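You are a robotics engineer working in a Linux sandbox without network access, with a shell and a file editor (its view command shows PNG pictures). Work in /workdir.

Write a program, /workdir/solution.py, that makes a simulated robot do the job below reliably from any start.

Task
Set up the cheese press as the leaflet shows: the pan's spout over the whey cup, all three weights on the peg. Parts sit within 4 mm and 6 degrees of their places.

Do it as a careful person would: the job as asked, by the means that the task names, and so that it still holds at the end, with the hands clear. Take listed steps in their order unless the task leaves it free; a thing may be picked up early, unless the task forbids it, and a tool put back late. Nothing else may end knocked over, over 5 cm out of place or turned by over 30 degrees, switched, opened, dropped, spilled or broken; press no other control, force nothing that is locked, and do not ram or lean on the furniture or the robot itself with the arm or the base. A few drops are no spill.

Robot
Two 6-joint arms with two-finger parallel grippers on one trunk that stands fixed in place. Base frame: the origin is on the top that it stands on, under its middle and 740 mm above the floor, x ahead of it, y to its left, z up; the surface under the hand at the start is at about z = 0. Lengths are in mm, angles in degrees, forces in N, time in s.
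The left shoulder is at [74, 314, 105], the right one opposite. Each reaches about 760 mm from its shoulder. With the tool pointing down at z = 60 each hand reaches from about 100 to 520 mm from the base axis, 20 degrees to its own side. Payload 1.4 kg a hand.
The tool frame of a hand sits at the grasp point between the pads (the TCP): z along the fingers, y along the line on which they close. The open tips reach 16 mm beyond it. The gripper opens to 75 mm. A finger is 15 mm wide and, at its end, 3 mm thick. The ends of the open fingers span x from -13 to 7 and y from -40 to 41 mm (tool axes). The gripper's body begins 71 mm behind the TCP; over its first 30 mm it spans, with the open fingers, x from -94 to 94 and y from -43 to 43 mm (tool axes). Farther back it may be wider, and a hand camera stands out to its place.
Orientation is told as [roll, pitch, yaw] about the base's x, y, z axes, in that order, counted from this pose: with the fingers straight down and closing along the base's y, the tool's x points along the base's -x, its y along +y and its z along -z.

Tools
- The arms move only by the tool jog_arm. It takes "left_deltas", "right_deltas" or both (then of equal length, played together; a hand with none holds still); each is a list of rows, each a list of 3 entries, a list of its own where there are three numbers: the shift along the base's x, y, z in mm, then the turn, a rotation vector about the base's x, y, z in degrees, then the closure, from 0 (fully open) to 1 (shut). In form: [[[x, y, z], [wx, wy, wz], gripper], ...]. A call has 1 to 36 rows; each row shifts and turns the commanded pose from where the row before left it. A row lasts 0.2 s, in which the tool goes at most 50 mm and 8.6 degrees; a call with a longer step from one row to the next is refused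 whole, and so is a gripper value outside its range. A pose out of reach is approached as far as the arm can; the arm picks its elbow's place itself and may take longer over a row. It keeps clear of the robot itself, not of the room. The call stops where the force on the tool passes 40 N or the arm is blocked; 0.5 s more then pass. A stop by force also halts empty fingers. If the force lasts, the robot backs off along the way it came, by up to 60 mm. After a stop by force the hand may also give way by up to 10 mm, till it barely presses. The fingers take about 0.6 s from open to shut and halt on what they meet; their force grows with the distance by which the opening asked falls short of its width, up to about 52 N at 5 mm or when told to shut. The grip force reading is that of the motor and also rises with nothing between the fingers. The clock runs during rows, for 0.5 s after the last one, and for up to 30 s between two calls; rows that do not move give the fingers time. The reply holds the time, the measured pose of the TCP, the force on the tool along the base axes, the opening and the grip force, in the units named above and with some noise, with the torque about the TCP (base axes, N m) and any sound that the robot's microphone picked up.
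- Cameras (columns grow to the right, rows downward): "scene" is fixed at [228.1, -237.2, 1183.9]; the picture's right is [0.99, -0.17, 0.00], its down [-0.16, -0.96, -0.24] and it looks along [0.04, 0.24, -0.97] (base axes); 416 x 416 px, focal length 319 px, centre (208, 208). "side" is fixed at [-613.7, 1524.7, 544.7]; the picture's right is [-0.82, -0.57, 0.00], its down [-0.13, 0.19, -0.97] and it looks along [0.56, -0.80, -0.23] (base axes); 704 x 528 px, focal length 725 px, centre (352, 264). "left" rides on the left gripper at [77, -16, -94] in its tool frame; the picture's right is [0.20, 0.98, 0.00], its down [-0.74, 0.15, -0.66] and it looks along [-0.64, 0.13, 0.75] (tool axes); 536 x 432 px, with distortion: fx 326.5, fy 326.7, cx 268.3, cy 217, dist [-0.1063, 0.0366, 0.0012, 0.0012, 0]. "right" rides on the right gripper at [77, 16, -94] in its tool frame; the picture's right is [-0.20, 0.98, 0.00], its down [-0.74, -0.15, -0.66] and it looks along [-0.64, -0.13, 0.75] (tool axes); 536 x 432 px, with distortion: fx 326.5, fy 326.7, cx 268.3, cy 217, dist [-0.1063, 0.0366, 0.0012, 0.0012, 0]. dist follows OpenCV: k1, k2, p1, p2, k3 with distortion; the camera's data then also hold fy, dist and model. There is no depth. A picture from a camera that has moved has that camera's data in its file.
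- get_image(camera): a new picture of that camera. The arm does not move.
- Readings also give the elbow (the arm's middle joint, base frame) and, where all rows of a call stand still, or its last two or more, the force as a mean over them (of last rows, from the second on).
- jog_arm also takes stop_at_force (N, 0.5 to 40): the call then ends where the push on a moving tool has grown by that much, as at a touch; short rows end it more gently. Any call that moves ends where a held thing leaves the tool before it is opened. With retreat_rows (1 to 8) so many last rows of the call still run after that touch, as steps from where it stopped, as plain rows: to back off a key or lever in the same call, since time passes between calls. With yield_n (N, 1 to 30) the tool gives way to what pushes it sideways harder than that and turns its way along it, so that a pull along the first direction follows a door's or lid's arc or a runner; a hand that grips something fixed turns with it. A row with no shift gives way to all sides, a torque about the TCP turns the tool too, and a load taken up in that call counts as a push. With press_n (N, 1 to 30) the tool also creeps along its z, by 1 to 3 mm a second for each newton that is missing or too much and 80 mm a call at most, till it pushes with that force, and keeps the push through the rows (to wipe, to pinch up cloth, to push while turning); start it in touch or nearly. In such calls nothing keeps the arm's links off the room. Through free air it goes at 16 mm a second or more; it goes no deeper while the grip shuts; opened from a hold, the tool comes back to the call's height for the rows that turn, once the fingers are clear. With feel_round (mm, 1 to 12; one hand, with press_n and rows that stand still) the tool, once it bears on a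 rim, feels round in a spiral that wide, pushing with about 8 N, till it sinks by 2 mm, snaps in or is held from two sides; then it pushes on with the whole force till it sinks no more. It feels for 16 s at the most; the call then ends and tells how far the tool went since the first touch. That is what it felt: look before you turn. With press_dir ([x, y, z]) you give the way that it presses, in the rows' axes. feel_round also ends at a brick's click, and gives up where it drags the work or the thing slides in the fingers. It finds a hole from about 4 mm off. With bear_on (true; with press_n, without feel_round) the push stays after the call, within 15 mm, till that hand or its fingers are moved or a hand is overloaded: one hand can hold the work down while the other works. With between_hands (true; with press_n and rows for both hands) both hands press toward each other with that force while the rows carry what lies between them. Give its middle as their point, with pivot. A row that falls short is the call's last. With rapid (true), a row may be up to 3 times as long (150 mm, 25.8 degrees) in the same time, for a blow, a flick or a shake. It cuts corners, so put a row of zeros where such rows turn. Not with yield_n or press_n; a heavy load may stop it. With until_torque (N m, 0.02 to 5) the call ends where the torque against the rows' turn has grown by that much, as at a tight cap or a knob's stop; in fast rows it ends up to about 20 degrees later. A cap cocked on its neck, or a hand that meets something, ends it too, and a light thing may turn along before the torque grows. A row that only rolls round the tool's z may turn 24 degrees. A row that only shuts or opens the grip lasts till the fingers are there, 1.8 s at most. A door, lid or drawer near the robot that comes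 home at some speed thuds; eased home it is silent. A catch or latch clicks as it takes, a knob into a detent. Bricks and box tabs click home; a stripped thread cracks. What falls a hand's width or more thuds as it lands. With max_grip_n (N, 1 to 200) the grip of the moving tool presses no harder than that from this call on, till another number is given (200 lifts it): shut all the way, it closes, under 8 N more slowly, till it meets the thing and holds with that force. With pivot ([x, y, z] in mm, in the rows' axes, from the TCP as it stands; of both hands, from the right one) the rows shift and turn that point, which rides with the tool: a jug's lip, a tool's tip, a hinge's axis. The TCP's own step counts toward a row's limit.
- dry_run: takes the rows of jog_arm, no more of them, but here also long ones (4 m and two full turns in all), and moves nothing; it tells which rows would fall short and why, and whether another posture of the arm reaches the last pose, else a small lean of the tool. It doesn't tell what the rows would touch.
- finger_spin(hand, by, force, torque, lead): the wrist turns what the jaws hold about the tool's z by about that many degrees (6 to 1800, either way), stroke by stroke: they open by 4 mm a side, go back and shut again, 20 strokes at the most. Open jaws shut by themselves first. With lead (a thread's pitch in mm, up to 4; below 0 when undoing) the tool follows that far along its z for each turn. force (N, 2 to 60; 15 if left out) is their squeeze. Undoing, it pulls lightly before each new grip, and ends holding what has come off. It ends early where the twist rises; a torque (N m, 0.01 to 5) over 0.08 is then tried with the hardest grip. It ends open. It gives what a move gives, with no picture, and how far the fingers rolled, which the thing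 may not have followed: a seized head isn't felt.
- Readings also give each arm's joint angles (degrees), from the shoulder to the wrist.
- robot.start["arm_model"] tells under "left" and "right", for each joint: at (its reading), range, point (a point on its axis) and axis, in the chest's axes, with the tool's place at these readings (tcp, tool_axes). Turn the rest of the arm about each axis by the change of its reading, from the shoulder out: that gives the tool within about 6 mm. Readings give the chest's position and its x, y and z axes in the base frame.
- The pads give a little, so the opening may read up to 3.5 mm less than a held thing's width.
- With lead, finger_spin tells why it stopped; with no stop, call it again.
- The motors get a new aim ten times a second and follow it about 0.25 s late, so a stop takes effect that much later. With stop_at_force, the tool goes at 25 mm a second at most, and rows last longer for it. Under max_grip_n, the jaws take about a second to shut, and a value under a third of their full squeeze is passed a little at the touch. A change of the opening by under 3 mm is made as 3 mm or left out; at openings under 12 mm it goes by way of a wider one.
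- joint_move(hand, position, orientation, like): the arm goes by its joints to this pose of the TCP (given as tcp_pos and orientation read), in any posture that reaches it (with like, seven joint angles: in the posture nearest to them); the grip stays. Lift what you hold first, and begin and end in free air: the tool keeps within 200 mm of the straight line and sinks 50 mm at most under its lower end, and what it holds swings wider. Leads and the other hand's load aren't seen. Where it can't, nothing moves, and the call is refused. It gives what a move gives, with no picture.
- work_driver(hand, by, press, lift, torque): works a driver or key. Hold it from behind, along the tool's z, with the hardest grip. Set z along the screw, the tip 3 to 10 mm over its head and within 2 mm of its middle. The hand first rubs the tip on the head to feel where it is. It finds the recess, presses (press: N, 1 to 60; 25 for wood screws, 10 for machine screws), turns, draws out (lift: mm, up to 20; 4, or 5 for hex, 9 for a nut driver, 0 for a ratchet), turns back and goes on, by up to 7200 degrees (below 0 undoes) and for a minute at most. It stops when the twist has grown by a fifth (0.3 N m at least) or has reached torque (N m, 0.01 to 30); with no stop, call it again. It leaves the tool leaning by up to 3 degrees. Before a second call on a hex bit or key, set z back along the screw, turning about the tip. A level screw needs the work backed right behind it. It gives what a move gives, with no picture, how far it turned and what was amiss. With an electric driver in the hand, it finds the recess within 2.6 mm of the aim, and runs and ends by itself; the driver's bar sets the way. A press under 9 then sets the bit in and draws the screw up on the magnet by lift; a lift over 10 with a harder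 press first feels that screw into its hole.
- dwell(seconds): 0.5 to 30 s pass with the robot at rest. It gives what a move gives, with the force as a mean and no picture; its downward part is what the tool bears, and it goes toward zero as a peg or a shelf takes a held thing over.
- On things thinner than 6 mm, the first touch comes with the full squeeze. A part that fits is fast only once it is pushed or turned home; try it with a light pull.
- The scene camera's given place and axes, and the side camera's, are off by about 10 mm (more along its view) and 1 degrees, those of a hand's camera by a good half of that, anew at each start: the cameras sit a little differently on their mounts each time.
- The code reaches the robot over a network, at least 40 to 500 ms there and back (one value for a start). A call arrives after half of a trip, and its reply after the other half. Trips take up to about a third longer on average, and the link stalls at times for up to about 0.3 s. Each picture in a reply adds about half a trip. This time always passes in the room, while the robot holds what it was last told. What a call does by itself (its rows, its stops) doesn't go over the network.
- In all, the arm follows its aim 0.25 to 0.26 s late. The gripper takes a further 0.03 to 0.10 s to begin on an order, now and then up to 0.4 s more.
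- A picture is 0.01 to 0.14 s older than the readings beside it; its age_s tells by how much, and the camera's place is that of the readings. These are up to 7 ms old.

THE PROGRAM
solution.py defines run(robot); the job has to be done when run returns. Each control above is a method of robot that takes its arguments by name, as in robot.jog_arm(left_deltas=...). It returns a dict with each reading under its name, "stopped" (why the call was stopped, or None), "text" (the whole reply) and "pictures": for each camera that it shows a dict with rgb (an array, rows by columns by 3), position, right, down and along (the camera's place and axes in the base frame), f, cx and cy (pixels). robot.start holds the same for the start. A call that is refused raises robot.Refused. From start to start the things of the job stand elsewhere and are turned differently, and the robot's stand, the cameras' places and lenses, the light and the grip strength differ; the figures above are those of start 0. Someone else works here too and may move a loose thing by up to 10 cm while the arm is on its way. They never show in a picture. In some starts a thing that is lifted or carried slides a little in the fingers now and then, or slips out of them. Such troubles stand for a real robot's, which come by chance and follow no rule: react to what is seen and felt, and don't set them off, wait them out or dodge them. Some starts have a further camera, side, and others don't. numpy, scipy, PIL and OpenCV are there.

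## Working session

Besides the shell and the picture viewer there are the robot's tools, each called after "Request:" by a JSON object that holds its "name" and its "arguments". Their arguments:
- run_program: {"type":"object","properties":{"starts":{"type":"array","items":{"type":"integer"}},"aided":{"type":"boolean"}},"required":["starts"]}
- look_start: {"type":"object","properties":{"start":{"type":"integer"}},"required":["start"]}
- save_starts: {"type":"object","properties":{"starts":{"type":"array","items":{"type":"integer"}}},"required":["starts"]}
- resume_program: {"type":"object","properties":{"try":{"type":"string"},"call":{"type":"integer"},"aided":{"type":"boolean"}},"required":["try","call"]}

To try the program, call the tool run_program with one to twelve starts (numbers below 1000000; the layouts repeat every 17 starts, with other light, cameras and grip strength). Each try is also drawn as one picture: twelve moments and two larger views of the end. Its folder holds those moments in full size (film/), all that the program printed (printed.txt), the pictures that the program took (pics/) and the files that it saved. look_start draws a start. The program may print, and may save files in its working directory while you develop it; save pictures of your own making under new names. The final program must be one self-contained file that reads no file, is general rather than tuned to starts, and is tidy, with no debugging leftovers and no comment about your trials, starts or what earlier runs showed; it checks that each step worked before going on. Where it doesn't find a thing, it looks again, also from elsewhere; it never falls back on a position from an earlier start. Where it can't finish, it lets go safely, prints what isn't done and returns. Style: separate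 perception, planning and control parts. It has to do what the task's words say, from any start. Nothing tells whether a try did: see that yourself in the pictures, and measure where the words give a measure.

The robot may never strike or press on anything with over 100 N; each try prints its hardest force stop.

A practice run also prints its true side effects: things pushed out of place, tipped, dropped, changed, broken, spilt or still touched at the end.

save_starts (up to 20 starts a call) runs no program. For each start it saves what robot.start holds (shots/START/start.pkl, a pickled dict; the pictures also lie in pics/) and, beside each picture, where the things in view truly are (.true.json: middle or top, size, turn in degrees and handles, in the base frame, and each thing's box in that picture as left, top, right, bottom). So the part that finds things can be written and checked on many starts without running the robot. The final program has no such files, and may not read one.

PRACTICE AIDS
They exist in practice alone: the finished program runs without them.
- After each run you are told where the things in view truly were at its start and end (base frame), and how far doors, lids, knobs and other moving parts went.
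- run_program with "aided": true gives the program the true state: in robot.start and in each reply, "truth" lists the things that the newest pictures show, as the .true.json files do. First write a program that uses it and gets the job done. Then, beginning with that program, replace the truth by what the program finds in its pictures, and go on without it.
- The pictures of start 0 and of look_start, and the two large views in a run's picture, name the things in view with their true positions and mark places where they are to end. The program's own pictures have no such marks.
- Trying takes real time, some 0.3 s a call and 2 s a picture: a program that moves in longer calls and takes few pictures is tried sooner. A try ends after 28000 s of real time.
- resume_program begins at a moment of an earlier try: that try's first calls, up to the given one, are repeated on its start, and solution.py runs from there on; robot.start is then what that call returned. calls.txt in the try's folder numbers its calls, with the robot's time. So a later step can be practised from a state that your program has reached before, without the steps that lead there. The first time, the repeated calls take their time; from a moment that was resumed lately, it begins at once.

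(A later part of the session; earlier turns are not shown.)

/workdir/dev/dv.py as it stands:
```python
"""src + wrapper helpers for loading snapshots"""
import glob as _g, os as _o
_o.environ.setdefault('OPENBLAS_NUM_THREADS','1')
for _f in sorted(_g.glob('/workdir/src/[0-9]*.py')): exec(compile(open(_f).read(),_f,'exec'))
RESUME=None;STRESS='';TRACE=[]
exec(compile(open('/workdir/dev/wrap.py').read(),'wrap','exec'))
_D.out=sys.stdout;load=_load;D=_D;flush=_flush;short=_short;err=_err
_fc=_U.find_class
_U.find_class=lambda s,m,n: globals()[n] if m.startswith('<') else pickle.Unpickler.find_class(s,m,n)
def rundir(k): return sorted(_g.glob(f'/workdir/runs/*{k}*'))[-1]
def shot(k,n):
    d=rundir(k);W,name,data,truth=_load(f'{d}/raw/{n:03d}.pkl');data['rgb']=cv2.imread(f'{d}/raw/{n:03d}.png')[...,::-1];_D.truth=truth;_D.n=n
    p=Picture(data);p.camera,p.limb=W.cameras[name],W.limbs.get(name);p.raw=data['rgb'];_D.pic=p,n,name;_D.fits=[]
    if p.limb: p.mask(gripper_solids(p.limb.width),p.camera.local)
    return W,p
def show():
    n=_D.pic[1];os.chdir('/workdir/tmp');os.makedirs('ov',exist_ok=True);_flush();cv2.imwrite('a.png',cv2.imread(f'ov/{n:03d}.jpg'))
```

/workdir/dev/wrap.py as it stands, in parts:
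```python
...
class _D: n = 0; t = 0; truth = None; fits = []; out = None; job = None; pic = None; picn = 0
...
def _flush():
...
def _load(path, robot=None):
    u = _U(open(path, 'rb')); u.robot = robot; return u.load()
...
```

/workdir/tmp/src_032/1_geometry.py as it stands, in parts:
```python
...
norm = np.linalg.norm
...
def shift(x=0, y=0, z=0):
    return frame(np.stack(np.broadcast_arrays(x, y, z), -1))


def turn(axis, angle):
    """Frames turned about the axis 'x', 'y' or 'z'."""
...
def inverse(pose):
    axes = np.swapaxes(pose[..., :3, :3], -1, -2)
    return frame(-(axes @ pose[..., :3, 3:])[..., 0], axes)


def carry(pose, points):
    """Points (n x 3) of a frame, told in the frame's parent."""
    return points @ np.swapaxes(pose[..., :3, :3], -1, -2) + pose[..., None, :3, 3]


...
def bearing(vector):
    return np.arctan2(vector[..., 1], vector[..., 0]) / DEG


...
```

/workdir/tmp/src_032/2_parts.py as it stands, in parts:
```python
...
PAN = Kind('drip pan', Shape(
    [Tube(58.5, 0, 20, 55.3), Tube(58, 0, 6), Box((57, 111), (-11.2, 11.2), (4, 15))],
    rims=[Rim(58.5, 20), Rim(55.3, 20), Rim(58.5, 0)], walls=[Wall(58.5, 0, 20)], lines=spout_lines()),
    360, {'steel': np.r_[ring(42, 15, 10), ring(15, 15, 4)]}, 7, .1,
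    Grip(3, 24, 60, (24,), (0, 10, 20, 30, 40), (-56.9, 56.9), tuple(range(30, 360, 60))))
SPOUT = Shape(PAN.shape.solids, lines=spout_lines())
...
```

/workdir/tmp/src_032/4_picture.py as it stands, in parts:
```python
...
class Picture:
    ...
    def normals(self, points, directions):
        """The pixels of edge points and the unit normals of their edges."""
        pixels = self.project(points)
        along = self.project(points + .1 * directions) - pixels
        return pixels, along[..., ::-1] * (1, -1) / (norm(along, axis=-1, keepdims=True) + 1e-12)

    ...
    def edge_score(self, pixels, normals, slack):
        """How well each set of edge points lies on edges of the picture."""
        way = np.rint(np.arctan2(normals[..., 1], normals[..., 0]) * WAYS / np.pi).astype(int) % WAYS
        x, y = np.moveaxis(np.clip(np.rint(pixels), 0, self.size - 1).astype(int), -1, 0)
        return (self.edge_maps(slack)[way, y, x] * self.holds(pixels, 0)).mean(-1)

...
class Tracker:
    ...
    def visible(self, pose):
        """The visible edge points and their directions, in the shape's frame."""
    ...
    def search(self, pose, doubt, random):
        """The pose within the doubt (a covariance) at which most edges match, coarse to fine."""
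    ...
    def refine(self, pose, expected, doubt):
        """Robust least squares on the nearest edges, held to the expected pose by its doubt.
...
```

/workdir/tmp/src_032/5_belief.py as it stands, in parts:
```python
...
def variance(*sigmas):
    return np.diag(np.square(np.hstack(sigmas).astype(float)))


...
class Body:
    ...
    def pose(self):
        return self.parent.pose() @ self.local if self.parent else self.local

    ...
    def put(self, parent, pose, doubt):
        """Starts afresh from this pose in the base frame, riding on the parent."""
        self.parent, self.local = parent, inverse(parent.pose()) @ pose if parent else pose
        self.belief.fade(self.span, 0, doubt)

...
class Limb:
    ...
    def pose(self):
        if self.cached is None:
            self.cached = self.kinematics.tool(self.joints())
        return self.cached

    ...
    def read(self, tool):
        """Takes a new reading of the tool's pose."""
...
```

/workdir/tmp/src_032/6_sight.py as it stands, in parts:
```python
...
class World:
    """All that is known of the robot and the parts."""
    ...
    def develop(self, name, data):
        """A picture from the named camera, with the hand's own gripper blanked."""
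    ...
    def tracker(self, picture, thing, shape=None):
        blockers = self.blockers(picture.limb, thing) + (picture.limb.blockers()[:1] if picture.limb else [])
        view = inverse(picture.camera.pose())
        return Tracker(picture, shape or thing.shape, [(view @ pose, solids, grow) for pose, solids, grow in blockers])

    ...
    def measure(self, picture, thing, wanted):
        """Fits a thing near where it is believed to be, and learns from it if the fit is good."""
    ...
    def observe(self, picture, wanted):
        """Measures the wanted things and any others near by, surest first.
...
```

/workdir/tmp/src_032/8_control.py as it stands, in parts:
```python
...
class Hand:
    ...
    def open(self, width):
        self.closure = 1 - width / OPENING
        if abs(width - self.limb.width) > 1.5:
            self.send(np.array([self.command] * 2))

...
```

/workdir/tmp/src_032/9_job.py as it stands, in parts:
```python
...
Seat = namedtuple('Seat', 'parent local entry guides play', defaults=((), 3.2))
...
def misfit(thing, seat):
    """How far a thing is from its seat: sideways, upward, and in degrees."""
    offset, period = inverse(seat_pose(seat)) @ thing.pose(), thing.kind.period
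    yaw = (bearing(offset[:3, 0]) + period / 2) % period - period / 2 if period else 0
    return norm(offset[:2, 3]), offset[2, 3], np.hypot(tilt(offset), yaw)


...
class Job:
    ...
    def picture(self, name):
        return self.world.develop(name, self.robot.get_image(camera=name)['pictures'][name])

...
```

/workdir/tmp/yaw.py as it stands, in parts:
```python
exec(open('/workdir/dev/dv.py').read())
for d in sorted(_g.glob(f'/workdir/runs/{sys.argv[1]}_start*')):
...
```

```bash
cd /workdir && cat > tmp/t5.py <<'EOF'
exec(open('/workdir/dev/dv.py').read())
def data(f):
    d=json.load(open(f[:-4]+'.json'));d['rgb']=cv2.imread(f)[...,::-1];return d
os.chdir('/workdir/tmp');os.makedirs('raw',exist_ok=True);os.makedirs('ov',exist_ok=True)
def trial(snap,run,names,widths,yaw0):
    W=_load(snap)[0];P=[p for p in W.things if p.kind is PAN][0];B=W.things[0]
    rel=lambda:round(bearing((inverse(B.pose())@P.pose())[:3,0]),1)
    P.put(P.parent,P.pose()@turn('z',yaw0-rel()),variance(1.5,1.5,2,1.5,1.5,1.5));out=[rel()]
    for n,w in zip(names,widths):
        nm=n.split('_')[1];W.limbs[nm].width=w;p=W.develop(nm,data(f'/workdir/runs/{run}/pics/{n}.png'));W.observe(p,[P,B]);out.append((n,rel(),round(misfit(P,Seat(B,shift(z=50),4))[2],1)));_flush();os.replace(f'ov/{_D.n:03d}.jpg',f'ov/{n}_{yaw0}.jpg')
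    print('>>>',out)
for y in (0,4):
    trial('/workdir/runs/035_start1119/raw/125.pkl','034_start1119',['161_right','162_left','167_right'],[19,75,75],y)
EOF
python3 tmp/t5.py | cut -c1-200; sed -n 1,400p src/4_picture.py | sed -n '/^class Tracker/,$p'
```

```text
  spout True -167.6>-164.9 []
  #0 see r: bas47/350d2 pan61/482d0 pan61/482d0 pla78/125d1 wei62/94d0 wei60/114d0 pos73/64d0
  spout True -164.9>-161.6 []
  #0 see l: bas60/266d3 pan68/230d2 pan68/230d2 cup64/55d0 pos70/72d1
  spout True -162.3>-162.3 []
  #0 see r: bas59/452d2 pan79/282d3 wei63/119d1 wei56/114d1 wei52/118d0
>>> [np.float64(-0.0), ('161_right', np.float64(3.8), np.float64(3.8)), ('162_left', np.float64(7.3), np.float64(7.3)), ('167_right', np.float64(6.3), np.float64(6.3))]
  spout True -164.9>-164.9 []
  #0 see r: bas49/352d1 pan60/495d3 pla78/125d0 wei63/93d0 wei60/114d0 pos73/64d0
  spout True -164.7>-161.7 []
  #0 see l: bas60/270d3 pan68/231d2 pan68/231d2 cup63/55d0 pos72/72d1
  spout True -162.3>-162.3 []
  #0 see r: bas59/459d2 pan80/282d3 wei63/119d1 wei55/114d1 wei52/118d0
>>> [np.float64(4.0), ('161_right', np.float64(4.1), np.float64(4.2)), ('162_left', np.float64(7.4), np.float64(7.4)), ('167_right', np.float64(6.3), np.float64(6.3))]
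class Tracker:
    """Fits one shape to one picture. All poses, also the blockers', are told from the camera."""

    def __init__(self, picture, shape, blockers=()):
        self.picture, self.shape, self.blockers = picture, shape, list(blockers)

    def visible(self, pose):
        """The visible edge points and their directions, in the shape's frame."""
        pixel = max(norm(carry(pose, self.shape.middle[None])), 100) / self.picture.focal[0]
        step = np.clip(self.shape.reach / 10, 2 * pixel, 4 * pixel)
        points, directions = self.shape.outline(inverse(pose)[:3, 3], step)
        seen = carry(pose, points)
        keep = self.picture.holds(self.picture.project(seen)) & (seen[:, 2] > 20)
        keep[keep] = ~hidden(np.zeros(3), seen[keep], [(pose, self.shape.solids, -.3)] + self.blockers)
        return points[keep], directions[keep]

    def linearise(self, pose, points, directions):
        """Pixels, normals, and how far each point moves along its normal for a twist of the shape."""
        pixels, normals = self.picture.normals(carry(pose, points), directions @ pose[:3, :3].T)
        moved = self.picture.project(carry(pose @ from_twist(.01 * np.eye(6)), points))
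        return pixels, normals, ((moved - pixels) * normals).sum(-1).T / .01

    def search(self, pose, doubt, random):
        """The pose within the doubt (a covariance) at which most edges match, coarse to fine."""
        points, directions = self.visible(pose)
        if len(points) < 10:
            return pose
        some = np.unique(np.linspace(0, len(points) - 1, 160).astype(int))
        points, directions = points[some], directions[some]
        _, normals, rates = self.linearise(pose, points, directions)
        root = np.linalg.cholesky(doubt + 1e-8 * np.eye(6))
        _, scatter, turned = np.linalg.svd(rates @ root / np.sqrt(len(points)), full_matrices=False)
        if scatter[0] < .6:
            return pose
        basis = root @ turned.T
        start = next((s for s in SLACKS if np.prod(np.maximum(2 * scatter / s, 1)) < 250), SLACKS[-1])
        best, width = np.zeros((1, 6)), np.where(scatter > start / 3, 1.4, 0)
        for slack in [start] + [s for s in SLACKS[::-1] if s <= start] + [1]:
            count = 1500 if len(best) == 1 else 500
            tries = np.r_[best, best[np.arange(count) % len(best)] + width * random.normal(size=(count, 6))]
            pixels = self.picture.project(carry(pose @ from_twist(tries @ basis.T), points))
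            score = self.picture.edge_score(pixels, normals, slack) - .003 * (tries ** 2).sum(1)
            best = tries[np.argsort(-score)[:4 + 3 * slack]]
            width = np.minimum(.45 * slack / (scatter + 1e-9), .6)
        return pose @ from_twist(basis @ best[0])

    def refine(self, pose, expected, doubt):
        """Robust least squares on the nearest edges, held to the expected pose by its doubt.

        A seventh unknown lets the whole outline swell or shrink, as blur and shading make it do.
        """
        prior, swell = np.linalg.inv(block_diag(doubt + 1e-8 * np.eye(6), SWELL ** 2)), 0
        for round_, reach in enumerate((3, 2.5, 2, 1.5, 1.5)):
            if round_ in (0, 2):
                points, directions = self.visible(pose)
                if len(points) < 10:
                    return Fit(expected, np.zeros((6, 6)), 0, len(points))
            pixels, normals, rates = self.linearise(pose, points, directions)
            outward = np.sign(((pixels - pixels.mean(0)) * normals).sum(1, keepdims=True))
            offset, clear = self.picture.nearest_edges(pixels + swell * outward * normals, normals, reach)
            rates, weight = np.c_[rates, outward], clear / (1 + (offset / (.45 * reach)) ** 2) ** 2 / EDGE_NOISE ** 2
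            data = rates.T @ (rates * weight[:, None])
            pull = rates.T @ (weight * offset) - prior @ np.r_[to_twist(inverse(expected) @ pose), swell]
            step = np.linalg.solve(data + prior, pull)
            pose, swell = pose @ from_twist(step[:6]), swell + step[6]
        information = data[:6, :6] - np.outer(data[6, :6], data[6, :6]) / (data + prior)[6, 6]
        return Fit(pose, information, np.mean(clear / (1 + (offset / .9) ** 4)), len(points))

    def fit(self, expected, doubt, random):
        """The best of a few searches; the wider the doubt, the more of them."""
        count = 1 + 2 * (np.trace(doubt[:3, :3]) > 15 ** 2)
        fits = [self.refine(self.search(expected, doubt, random), expected, doubt) for _ in range(count)]
        return max(fits, key=lambda fit: fit.quality * np.sqrt(fit.points))
```

```bash
cd /workdir && cat > dev/panyaw.py <<'EOF'
"""how well does the view after the pan's release measure its turn, from wrong starts?"""
exec(open('/workdir/dev/dv.py').read())
import re
from multiprocessing import Pool
_log=lambda *a:None
for c,n in((World,'develop'),): pass
def cases():
    out=[]
    for d in sorted(_g.glob('/workdir/runs/0*_start*')):
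        if int(d.split('/')[-1][:3])<18 or not os.path.exists(d+'/out.txt'): continue
        L=open(d+'/out.txt').read().split('\n');on=False
        for l in L:
            if l.startswith('release pan bas'): on=1
            elif l.startswith('view') and ' pan ' in l and on: on=2
            elif on==2 and ' see ' in l: out.append((d,int(re.search(r'#(\d+)',l).group(1))));on=False
    return out
def one(c):
    d,n=c;res=[]
    for y in (0,-2.5,2.5,-5,5):
        try: W,p=shot(d.split('/')[-1],n)
        except Exception as e: return
        P=[t for t in W.things if t.kind is PAN][0];B=W.things[0]
        for t in W.things: t.__dict__.setdefault('refuted',[])
        T={t['name']:t for t in _D.truth or []}
        if 'drip pan' not in T or 'cheese press base' not in T: return
        true=(T['drip pan']['yaw']-T['cheese press base']['yaw']+180)%360-180
        rel=lambda:bearing((inverse(B.pose())@P.pose())[:3,0])
        pts=len(W.tracker(p,P,SPOUT).visible(inverse(p.camera.pose())@P.pose())[0])
        P.local=P.local@turn('z',true+y-rel())
        if os.environ.get('PRE'): exec(os.environ['PRE'])
        W.observe(p,[P]);res.append(round(float(rel()-true),1))
    return d[-13:],n,pts,res
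if __name__=='__main__':
    R=[r for r in Pool(2).map(one,cases(),1) if r]
    E=np.abs([r[3] for r in R]);print(len(R),'pts',np.percentile([r[2] for r in R],(0,10,50,90)),'err>2:',(E>2).sum(0),'>3:',(E>3).sum(0),'median',np.median(E,0))
    for r in R:
        if max(map(abs,r[3]))>2 and len(sys.argv)>1: print(r)
EOF
time python3 dev/panyaw.py v
```

```text
52 pts [16.  35.7 75.5 94. ] err>2: [ 1 11 10  6  5] >3: [0 0 0 5 5] median [0.2 0.7 0.6 0.5 0.6]
('/021_start219', 133, 22, [2.6, 2.6, 2.6, 2.6, 5.1])
('/021_start221', 171, 16, [-0.2, -2.3, 2.4, -4.9, 5.0])
('/021_start223', 118, 72, [-0.1, -0.1, 2.4, -0.1, 0.0])
('/022_start229', 164, 59, [0.1, -1.0, -1.0, -4.9, -1.0])
('/023_start236', 122, 21, [0.1, -2.3, 2.5, -5.0, 4.9])
('/023_start239', 116, 63, [0.3, 0.6, 2.6, 0.6, 0.6])
('/023_start240', 126, 87, [-0.4, -2.5, -0.6, -0.6, -0.6])
('/024_start243', 165, 42, [-0.1, -1.8, 2.5, -1.2, 5.1])
('/024_start246', 166, 66, [-0.1, -2.2, -1.1, -1.2, -1.2])
('/024_start247', 173, 20, [-0.0, -2.5, 2.6, -5.0, 4.9])
('027_start1016', 125, 33, [0.2, 0.3, 2.6, 0.3, 0.4])
('027_start1017', 133, 83, [-0.0, -2.3, -0.1, -0.1, -0.0])
('027_start1019', 122, 103, [0.4, 0.7, 2.5, 0.7, 0.7])
('027_start1021', 119, 86, [0.1, -2.1, 2.4, 0.1, 0.2])
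('031_start1078', 108, 81, [-0.2, -2.7, -1.2, -1.3, -1.2])
('031_start1083', 121, 86, [-0.2, -2.3, -0.4, -0.4, -0.4])
('035_start1102', 127, 97, [-0.6, -2.7, -1.3, -4.7, -1.3])
real	1m24.100s
user	2m43.867s
sys	0m1.113s
```

```bash
cd /workdir && cat > dev/panall.py <<'EOF'
"""turn of the pan after one picture, from wrong starts, for all pictures in which it is wanted"""
exec(open('/workdir/dev/dv.py').read())
import re
from multiprocessing import Pool
from collections import defaultdict
_log=lambda *a:None
if os.environ.get('VAR'): exec(open(os.environ['VAR']).read())
def cases():
    out=[]
    for d in sorted(_g.glob('/workdir/runs/0*_start*')):
        if int(d.split('/')[-1][:3])<21 or not os.path.exists(d+'/out.txt'): continue
        L=open(d+'/out.txt').read().split('\n');sp=False
        for l in L:
            if l.startswith('  spout'): sp=True
            elif ' see ' in l:
                if sp: out.append((d,int(re.search(r'#(\d+)',l).group(1))))
                sp=False
    return out
def one(c):
    d,n=c;res=[]
    W0,p=shot(d.split('/')[-1],n);T={t['name']:t for t in _D.truth or []}
    if 'drip pan' not in T or 'cheese press base' not in T: return
    P=[t for t in W0.things if t.kind is PAN][0]
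    if not (P.parent and norm(P.pose()[:2,3]-W0.things[0].pose()[:2,3])<25): return
    true=(T['drip pan']['yaw']-T['cheese press base']['yaw']+180)%360-180
    off=p.camera.pose()[:3,3]-carry(P.pose(),np.array([(80,0,10.)]))[0];steep=off[2]/norm(off)
    pts=len(W0.tracker(p,P,SPOUT).visible(inverse(p.camera.pose())@P.pose())[0])
    kind='own' if P.parent is p.limb else 'steep' if steep>.72 else 'low'
    for y in (0,-2.5,2.5,-5,5):
        W=_load(f'{d}/raw/{n:03d}.pkl')[0];nm=[k for k,v in W0.limbs.items() if v is p.limb or v.camera is p.camera]
        name=nm[0] if nm else p.name;p.name=name;p.limb=W.limbs[name];p.camera=p.limb.camera
        P=[t for t in W.things if t.kind is PAN][0];B=W.things[0]
        rel=lambda:bearing((inverse(B.pose())@P.pose())[:3,0])
        W.measure(p,B,False)
        P.local=P.local@turn('z',true+y-rel());P.facing_known=False
        if os.environ.get('PRE'): exec(os.environ['PRE'])
        W.measure(p,P,True);res.append((round(float(rel()-true),1),P.facing_known))
    return kind,d[-13:],n,pts,res
if __name__=='__main__':
    R=[r for r in Pool(2).map(one,cases()[::int(os.environ.get('STEP',1))],4) if r]
    for k in('own','low','steep'):
        A=np.array([r[4] for r in R if r[0]==k]);E=np.abs(A[...,0]);K=A[...,1]>0
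        print(k,len(A),'known',K.sum(0),'known&err>2',(K&(E>2)).sum(0),'known&>3',(K&(E>3)).sum(0),'err>2',(E>2).sum(0))
    for r in R:
        if r[0] in sys.argv[1:] and any(abs(e)>2 and k for e,k in r[4]): print(r)
EOF
cat > tmp/varA.py <<'EOF'
def find_spout(self, picture, pan):
    tracker, expected = self.tracker(picture, pan, SPOUT), inverse(picture.camera.pose()) @ pan.pose()
    def score(pose, slack):
        points, directions = tracker.visible(pose)
        if len(points) < 25:
            return 0
        edges = picture.normals(carry(pose, points), directions @ pose[:3, :3].T)
        return picture.edge_score(*edges, slack) * np.sqrt(min(len(points), 80))
    for yaws, slack in ((np.arange(-6, 6.1, .5), 1), (np.arange(0, 360, 2.5), 2)):
        pose = max(expected @ turn('z', yaws), key=lambda pose: score(pose, slack))
        fit = tracker.refine(pose, pose, variance(.5, .5, .5, .3, .3, 2))
        if fit.quality > .53 and fit.points >= 25:
            yaw = bearing((inverse(expected) @ fit.pose)[:3, 0])
            if abs(yaw) > 1.5:
                pan.put(pan.parent, pan.pose() @ turn('z', yaw), variance(3, 3, 2, 2, 2, 1))
                self.measure(picture, pan, False)
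            pan.facing_known = True
            return
World.find_spout=find_spout
EOF
grep -n "^SLACKS" src/*.py; time python3 dev/panall.py; time VAR=tmp/varA.py python3 dev/panall.py steep
```

```text
src/4_picture.py:9:SLACKS = (1, 2, 4, 8)
Still running in the background as job /tmp/bash_jobs.1000/8c9336ea7bda (pid 16985).
```

```bash
cd /workdir; cmp solution.py tmp/final_032.py && echo same; cat /tmp/bash_jobs.1000/8c9336ea7bda/stdout | tail -60; ls /tmp/bash_jobs.1000/8c9336ea7bda; ps aux | grep panall | head
```

```text
same
src/4_picture.py:9:SLACKS = (1, 2, 4, 8)
pid
stderr
stdout
waiter
agent    17018  0.0  0.0   4320  2656 ?        S    01:51   0:00 grep panall
```

```bash
cd /workdir; cat dev/panall.py; cat tmp/varA.py; cat dev/panyaw.py
```

```text
"""turn of the pan after one picture, from wrong starts, for all pictures in which it is wanted"""
exec(open('/workdir/dev/dv.py').read())
import re
from multiprocessing import Pool
from collections import defaultdict
_log=lambda *a:None
if os.environ.get('VAR'): exec(open(os.environ['VAR']).read())
def cases():
    out=[]
    for d in sorted(_g.glob('/workdir/runs/0*_start*')):
        if int(d.split('/')[-1][:3])<21 or not os.path.exists(d+'/out.txt'): continue
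        L=open(d+'/out.txt').read().split('\n');sp=False
        for l in L:
            if l.startswith('  spout'): sp=True
            elif ' see ' in l:
                if sp: out.append((d,int(re.search(r'#(\d+)',l).group(1))))
                sp=False
    return out
def one(c):
    d,n=c;res=[]
    W0,p=shot(d.split('/')[-1],n);T={t['name']:t for t in _D.truth or []}
    if 'drip pan' not in T or 'cheese press base' not in T: return
    P=[t for t in W0.things if t.kind is PAN][0]
    if not (P.parent and norm(P.pose()[:2,3]-W0.things[0].pose()[:2,3])<25): return
    true=(T['drip pan']['yaw']-T['cheese press base']['yaw']+180)%360-180
    off=p.camera.pose()[:3,3]-carry(P.pose(),np.array([(80,0,10.)]))[0];steep=off[2]/norm(off)
    pts=len(W0.tracker(p,P,SPOUT).visible(inverse(p.camera.pose())@P.pose())[0])
    kind='own' if P.parent is p.limb else 'steep' if steep>.72 else 'low'
    for y in (0,-2.5,2.5,-5,5):
        W=_load(f'{d}/raw/{n:03d}.pkl')[0];nm=[k for k,v in W0.limbs.items() if v is p.limb or v.camera is p.camera]
        name=nm[0] if nm else p.name;p.name=name;p.limb=W.limbs[name];p.camera=p.limb.camera
        P=[t for t in W.things if t.kind is PAN][0];B=W.things[0]
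        rel=lambda:bearing((inverse(B.pose())@P.pose())[:3,0])
        W.measure(p,B,False)
        P.local=P.local@turn('z',true+y-rel());P.facing_known=False
        if os.environ.get('PRE'): exec(os.environ['PRE'])
        W.measure(p,P,True);res.append((round(float(rel()-true),1),P.facing_known))
    return kind,d[-13:],n,pts,res
if __name__=='__main__':
    R=[r for r in Pool(2).map(one,cases()[::int(os.environ.get('STEP',1))],4) if r]
    for k in('own','low','steep'):
        A=np.array([r[4] for r in R if r[0]==k]);E=np.abs(A[...,0]);K=A[...,1]>0
        print(k,len(A),'known',K.sum(0),'known&err>2',(K&(E>2)).sum(0),'known&>3',(K&(E>3)).sum(0),'err>2',(E>2).sum(0))
    for r in R:
        if r[0] in sys.argv[1:] and any(abs(e)>2 and k for e,k in r[4]): print(r)
def find_spout(self, picture, pan):
    tracker, expected = self.tracker(picture, pan, SPOUT), inverse(picture.camera.pose()) @ pan.pose()
    def score(pose, slack):
        points, directions = tracker.visible(pose)
        if len(points) < 25:
            return 0
        edges = picture.normals(carry(pose, points), directions @ pose[:3, :3].T)
        return picture.edge_score(*edges, slack) * np.sqrt(min(len(points), 80))
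    for yaws, slack in ((np.arange(-6, 6.1, .5), 1), (np.arange(0, 360, 2.5), 2)):
        pose = max(expected @ turn('z', yaws), key=lambda pose: score(pose, slack))
        fit = tracker.refine(pose, pose, variance(.5, .5, .5, .3, .3, 2))
        if fit.quality > .53 and fit.points >= 25:
            yaw = bearing((inverse(expected) @ fit.pose)[:3, 0])
            if abs(yaw) > 1.5:
                pan.put(pan.parent, pan.pose() @ turn('z', yaw), variance(3, 3, 2, 2, 2, 1))
                self.measure(picture, pan, False)
            pan.facing_known = True
            return
World.find_spout=find_spout
"""how well does the view after the pan's release measure its turn, from wrong starts?"""
exec(open('/workdir/dev/dv.py').read())
import re
from multiprocessing import Pool
_log=lambda *a:None
for c,n in((World,'develop'),): pass
def cases():
    out=[]
    for d in sorted(_g.glob('/workdir/runs/0*_start*')):
        if int(d.split('/')[-1][:3])<18 or not os.path.exists(d+'/out.txt'): continue
        L=open(d+'/out.txt').read().split('\n');on=False
        for l in L:
            if l.startswith('release pan bas'): on=1
            elif l.startswith('view') and ' pan ' in l and on: on=2
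            elif on==2 and ' see ' in l: out.append((d,int(re.search(r'#(\d+)',l).group(1))));on=False
    return out
def one(c):
    d,n=c;res=[]
    for y in (0,-2.5,2.5,-5,5):
        try: W,p=shot(d.split('/')[-1],n)
        except Exception as e: return
        P=[t for t in W.things if t.kind is PAN][0];B=W.things[0]
        for t in W.things: t.__dict__.setdefault('refuted',[])
        T={t['name']:t for t in _D.truth or []}
        if 'drip pan' not in T or 'cheese press base' not in T: return
        true=(T['drip pan']['yaw']-T['cheese press base']['yaw']+180)%360-180
        rel=lambda:bearing((inverse(B.pose())@P.pose())[:3,0])
        pts=len(W.tracker(p,P,SPOUT).visible(inverse(p.camera.pose())@P.pose())[0])
        P.local=P.local@turn('z',true+y-rel())
        if os.environ.get('PRE'): exec(os.environ['PRE'])
        W.observe(p,[P]);res.append(round(float(rel()-true),1))
    return d[-13:],n,pts,res
if __name__=='__main__':
    R=[r for r in Pool(2).map(one,cases(),1) if r]
    E=np.abs([r[3] for r in R]);print(len(R),'pts',np.percentile([r[2] for r in R],(0,10,50,90)),'err>2:',(E>2).sum(0),'>3:',(E>3).sum(0),'median',np.median(E,0))
    for r in R:
        if max(map(abs,r[3]))>2 and len(sys.argv)>1: print(r)
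```

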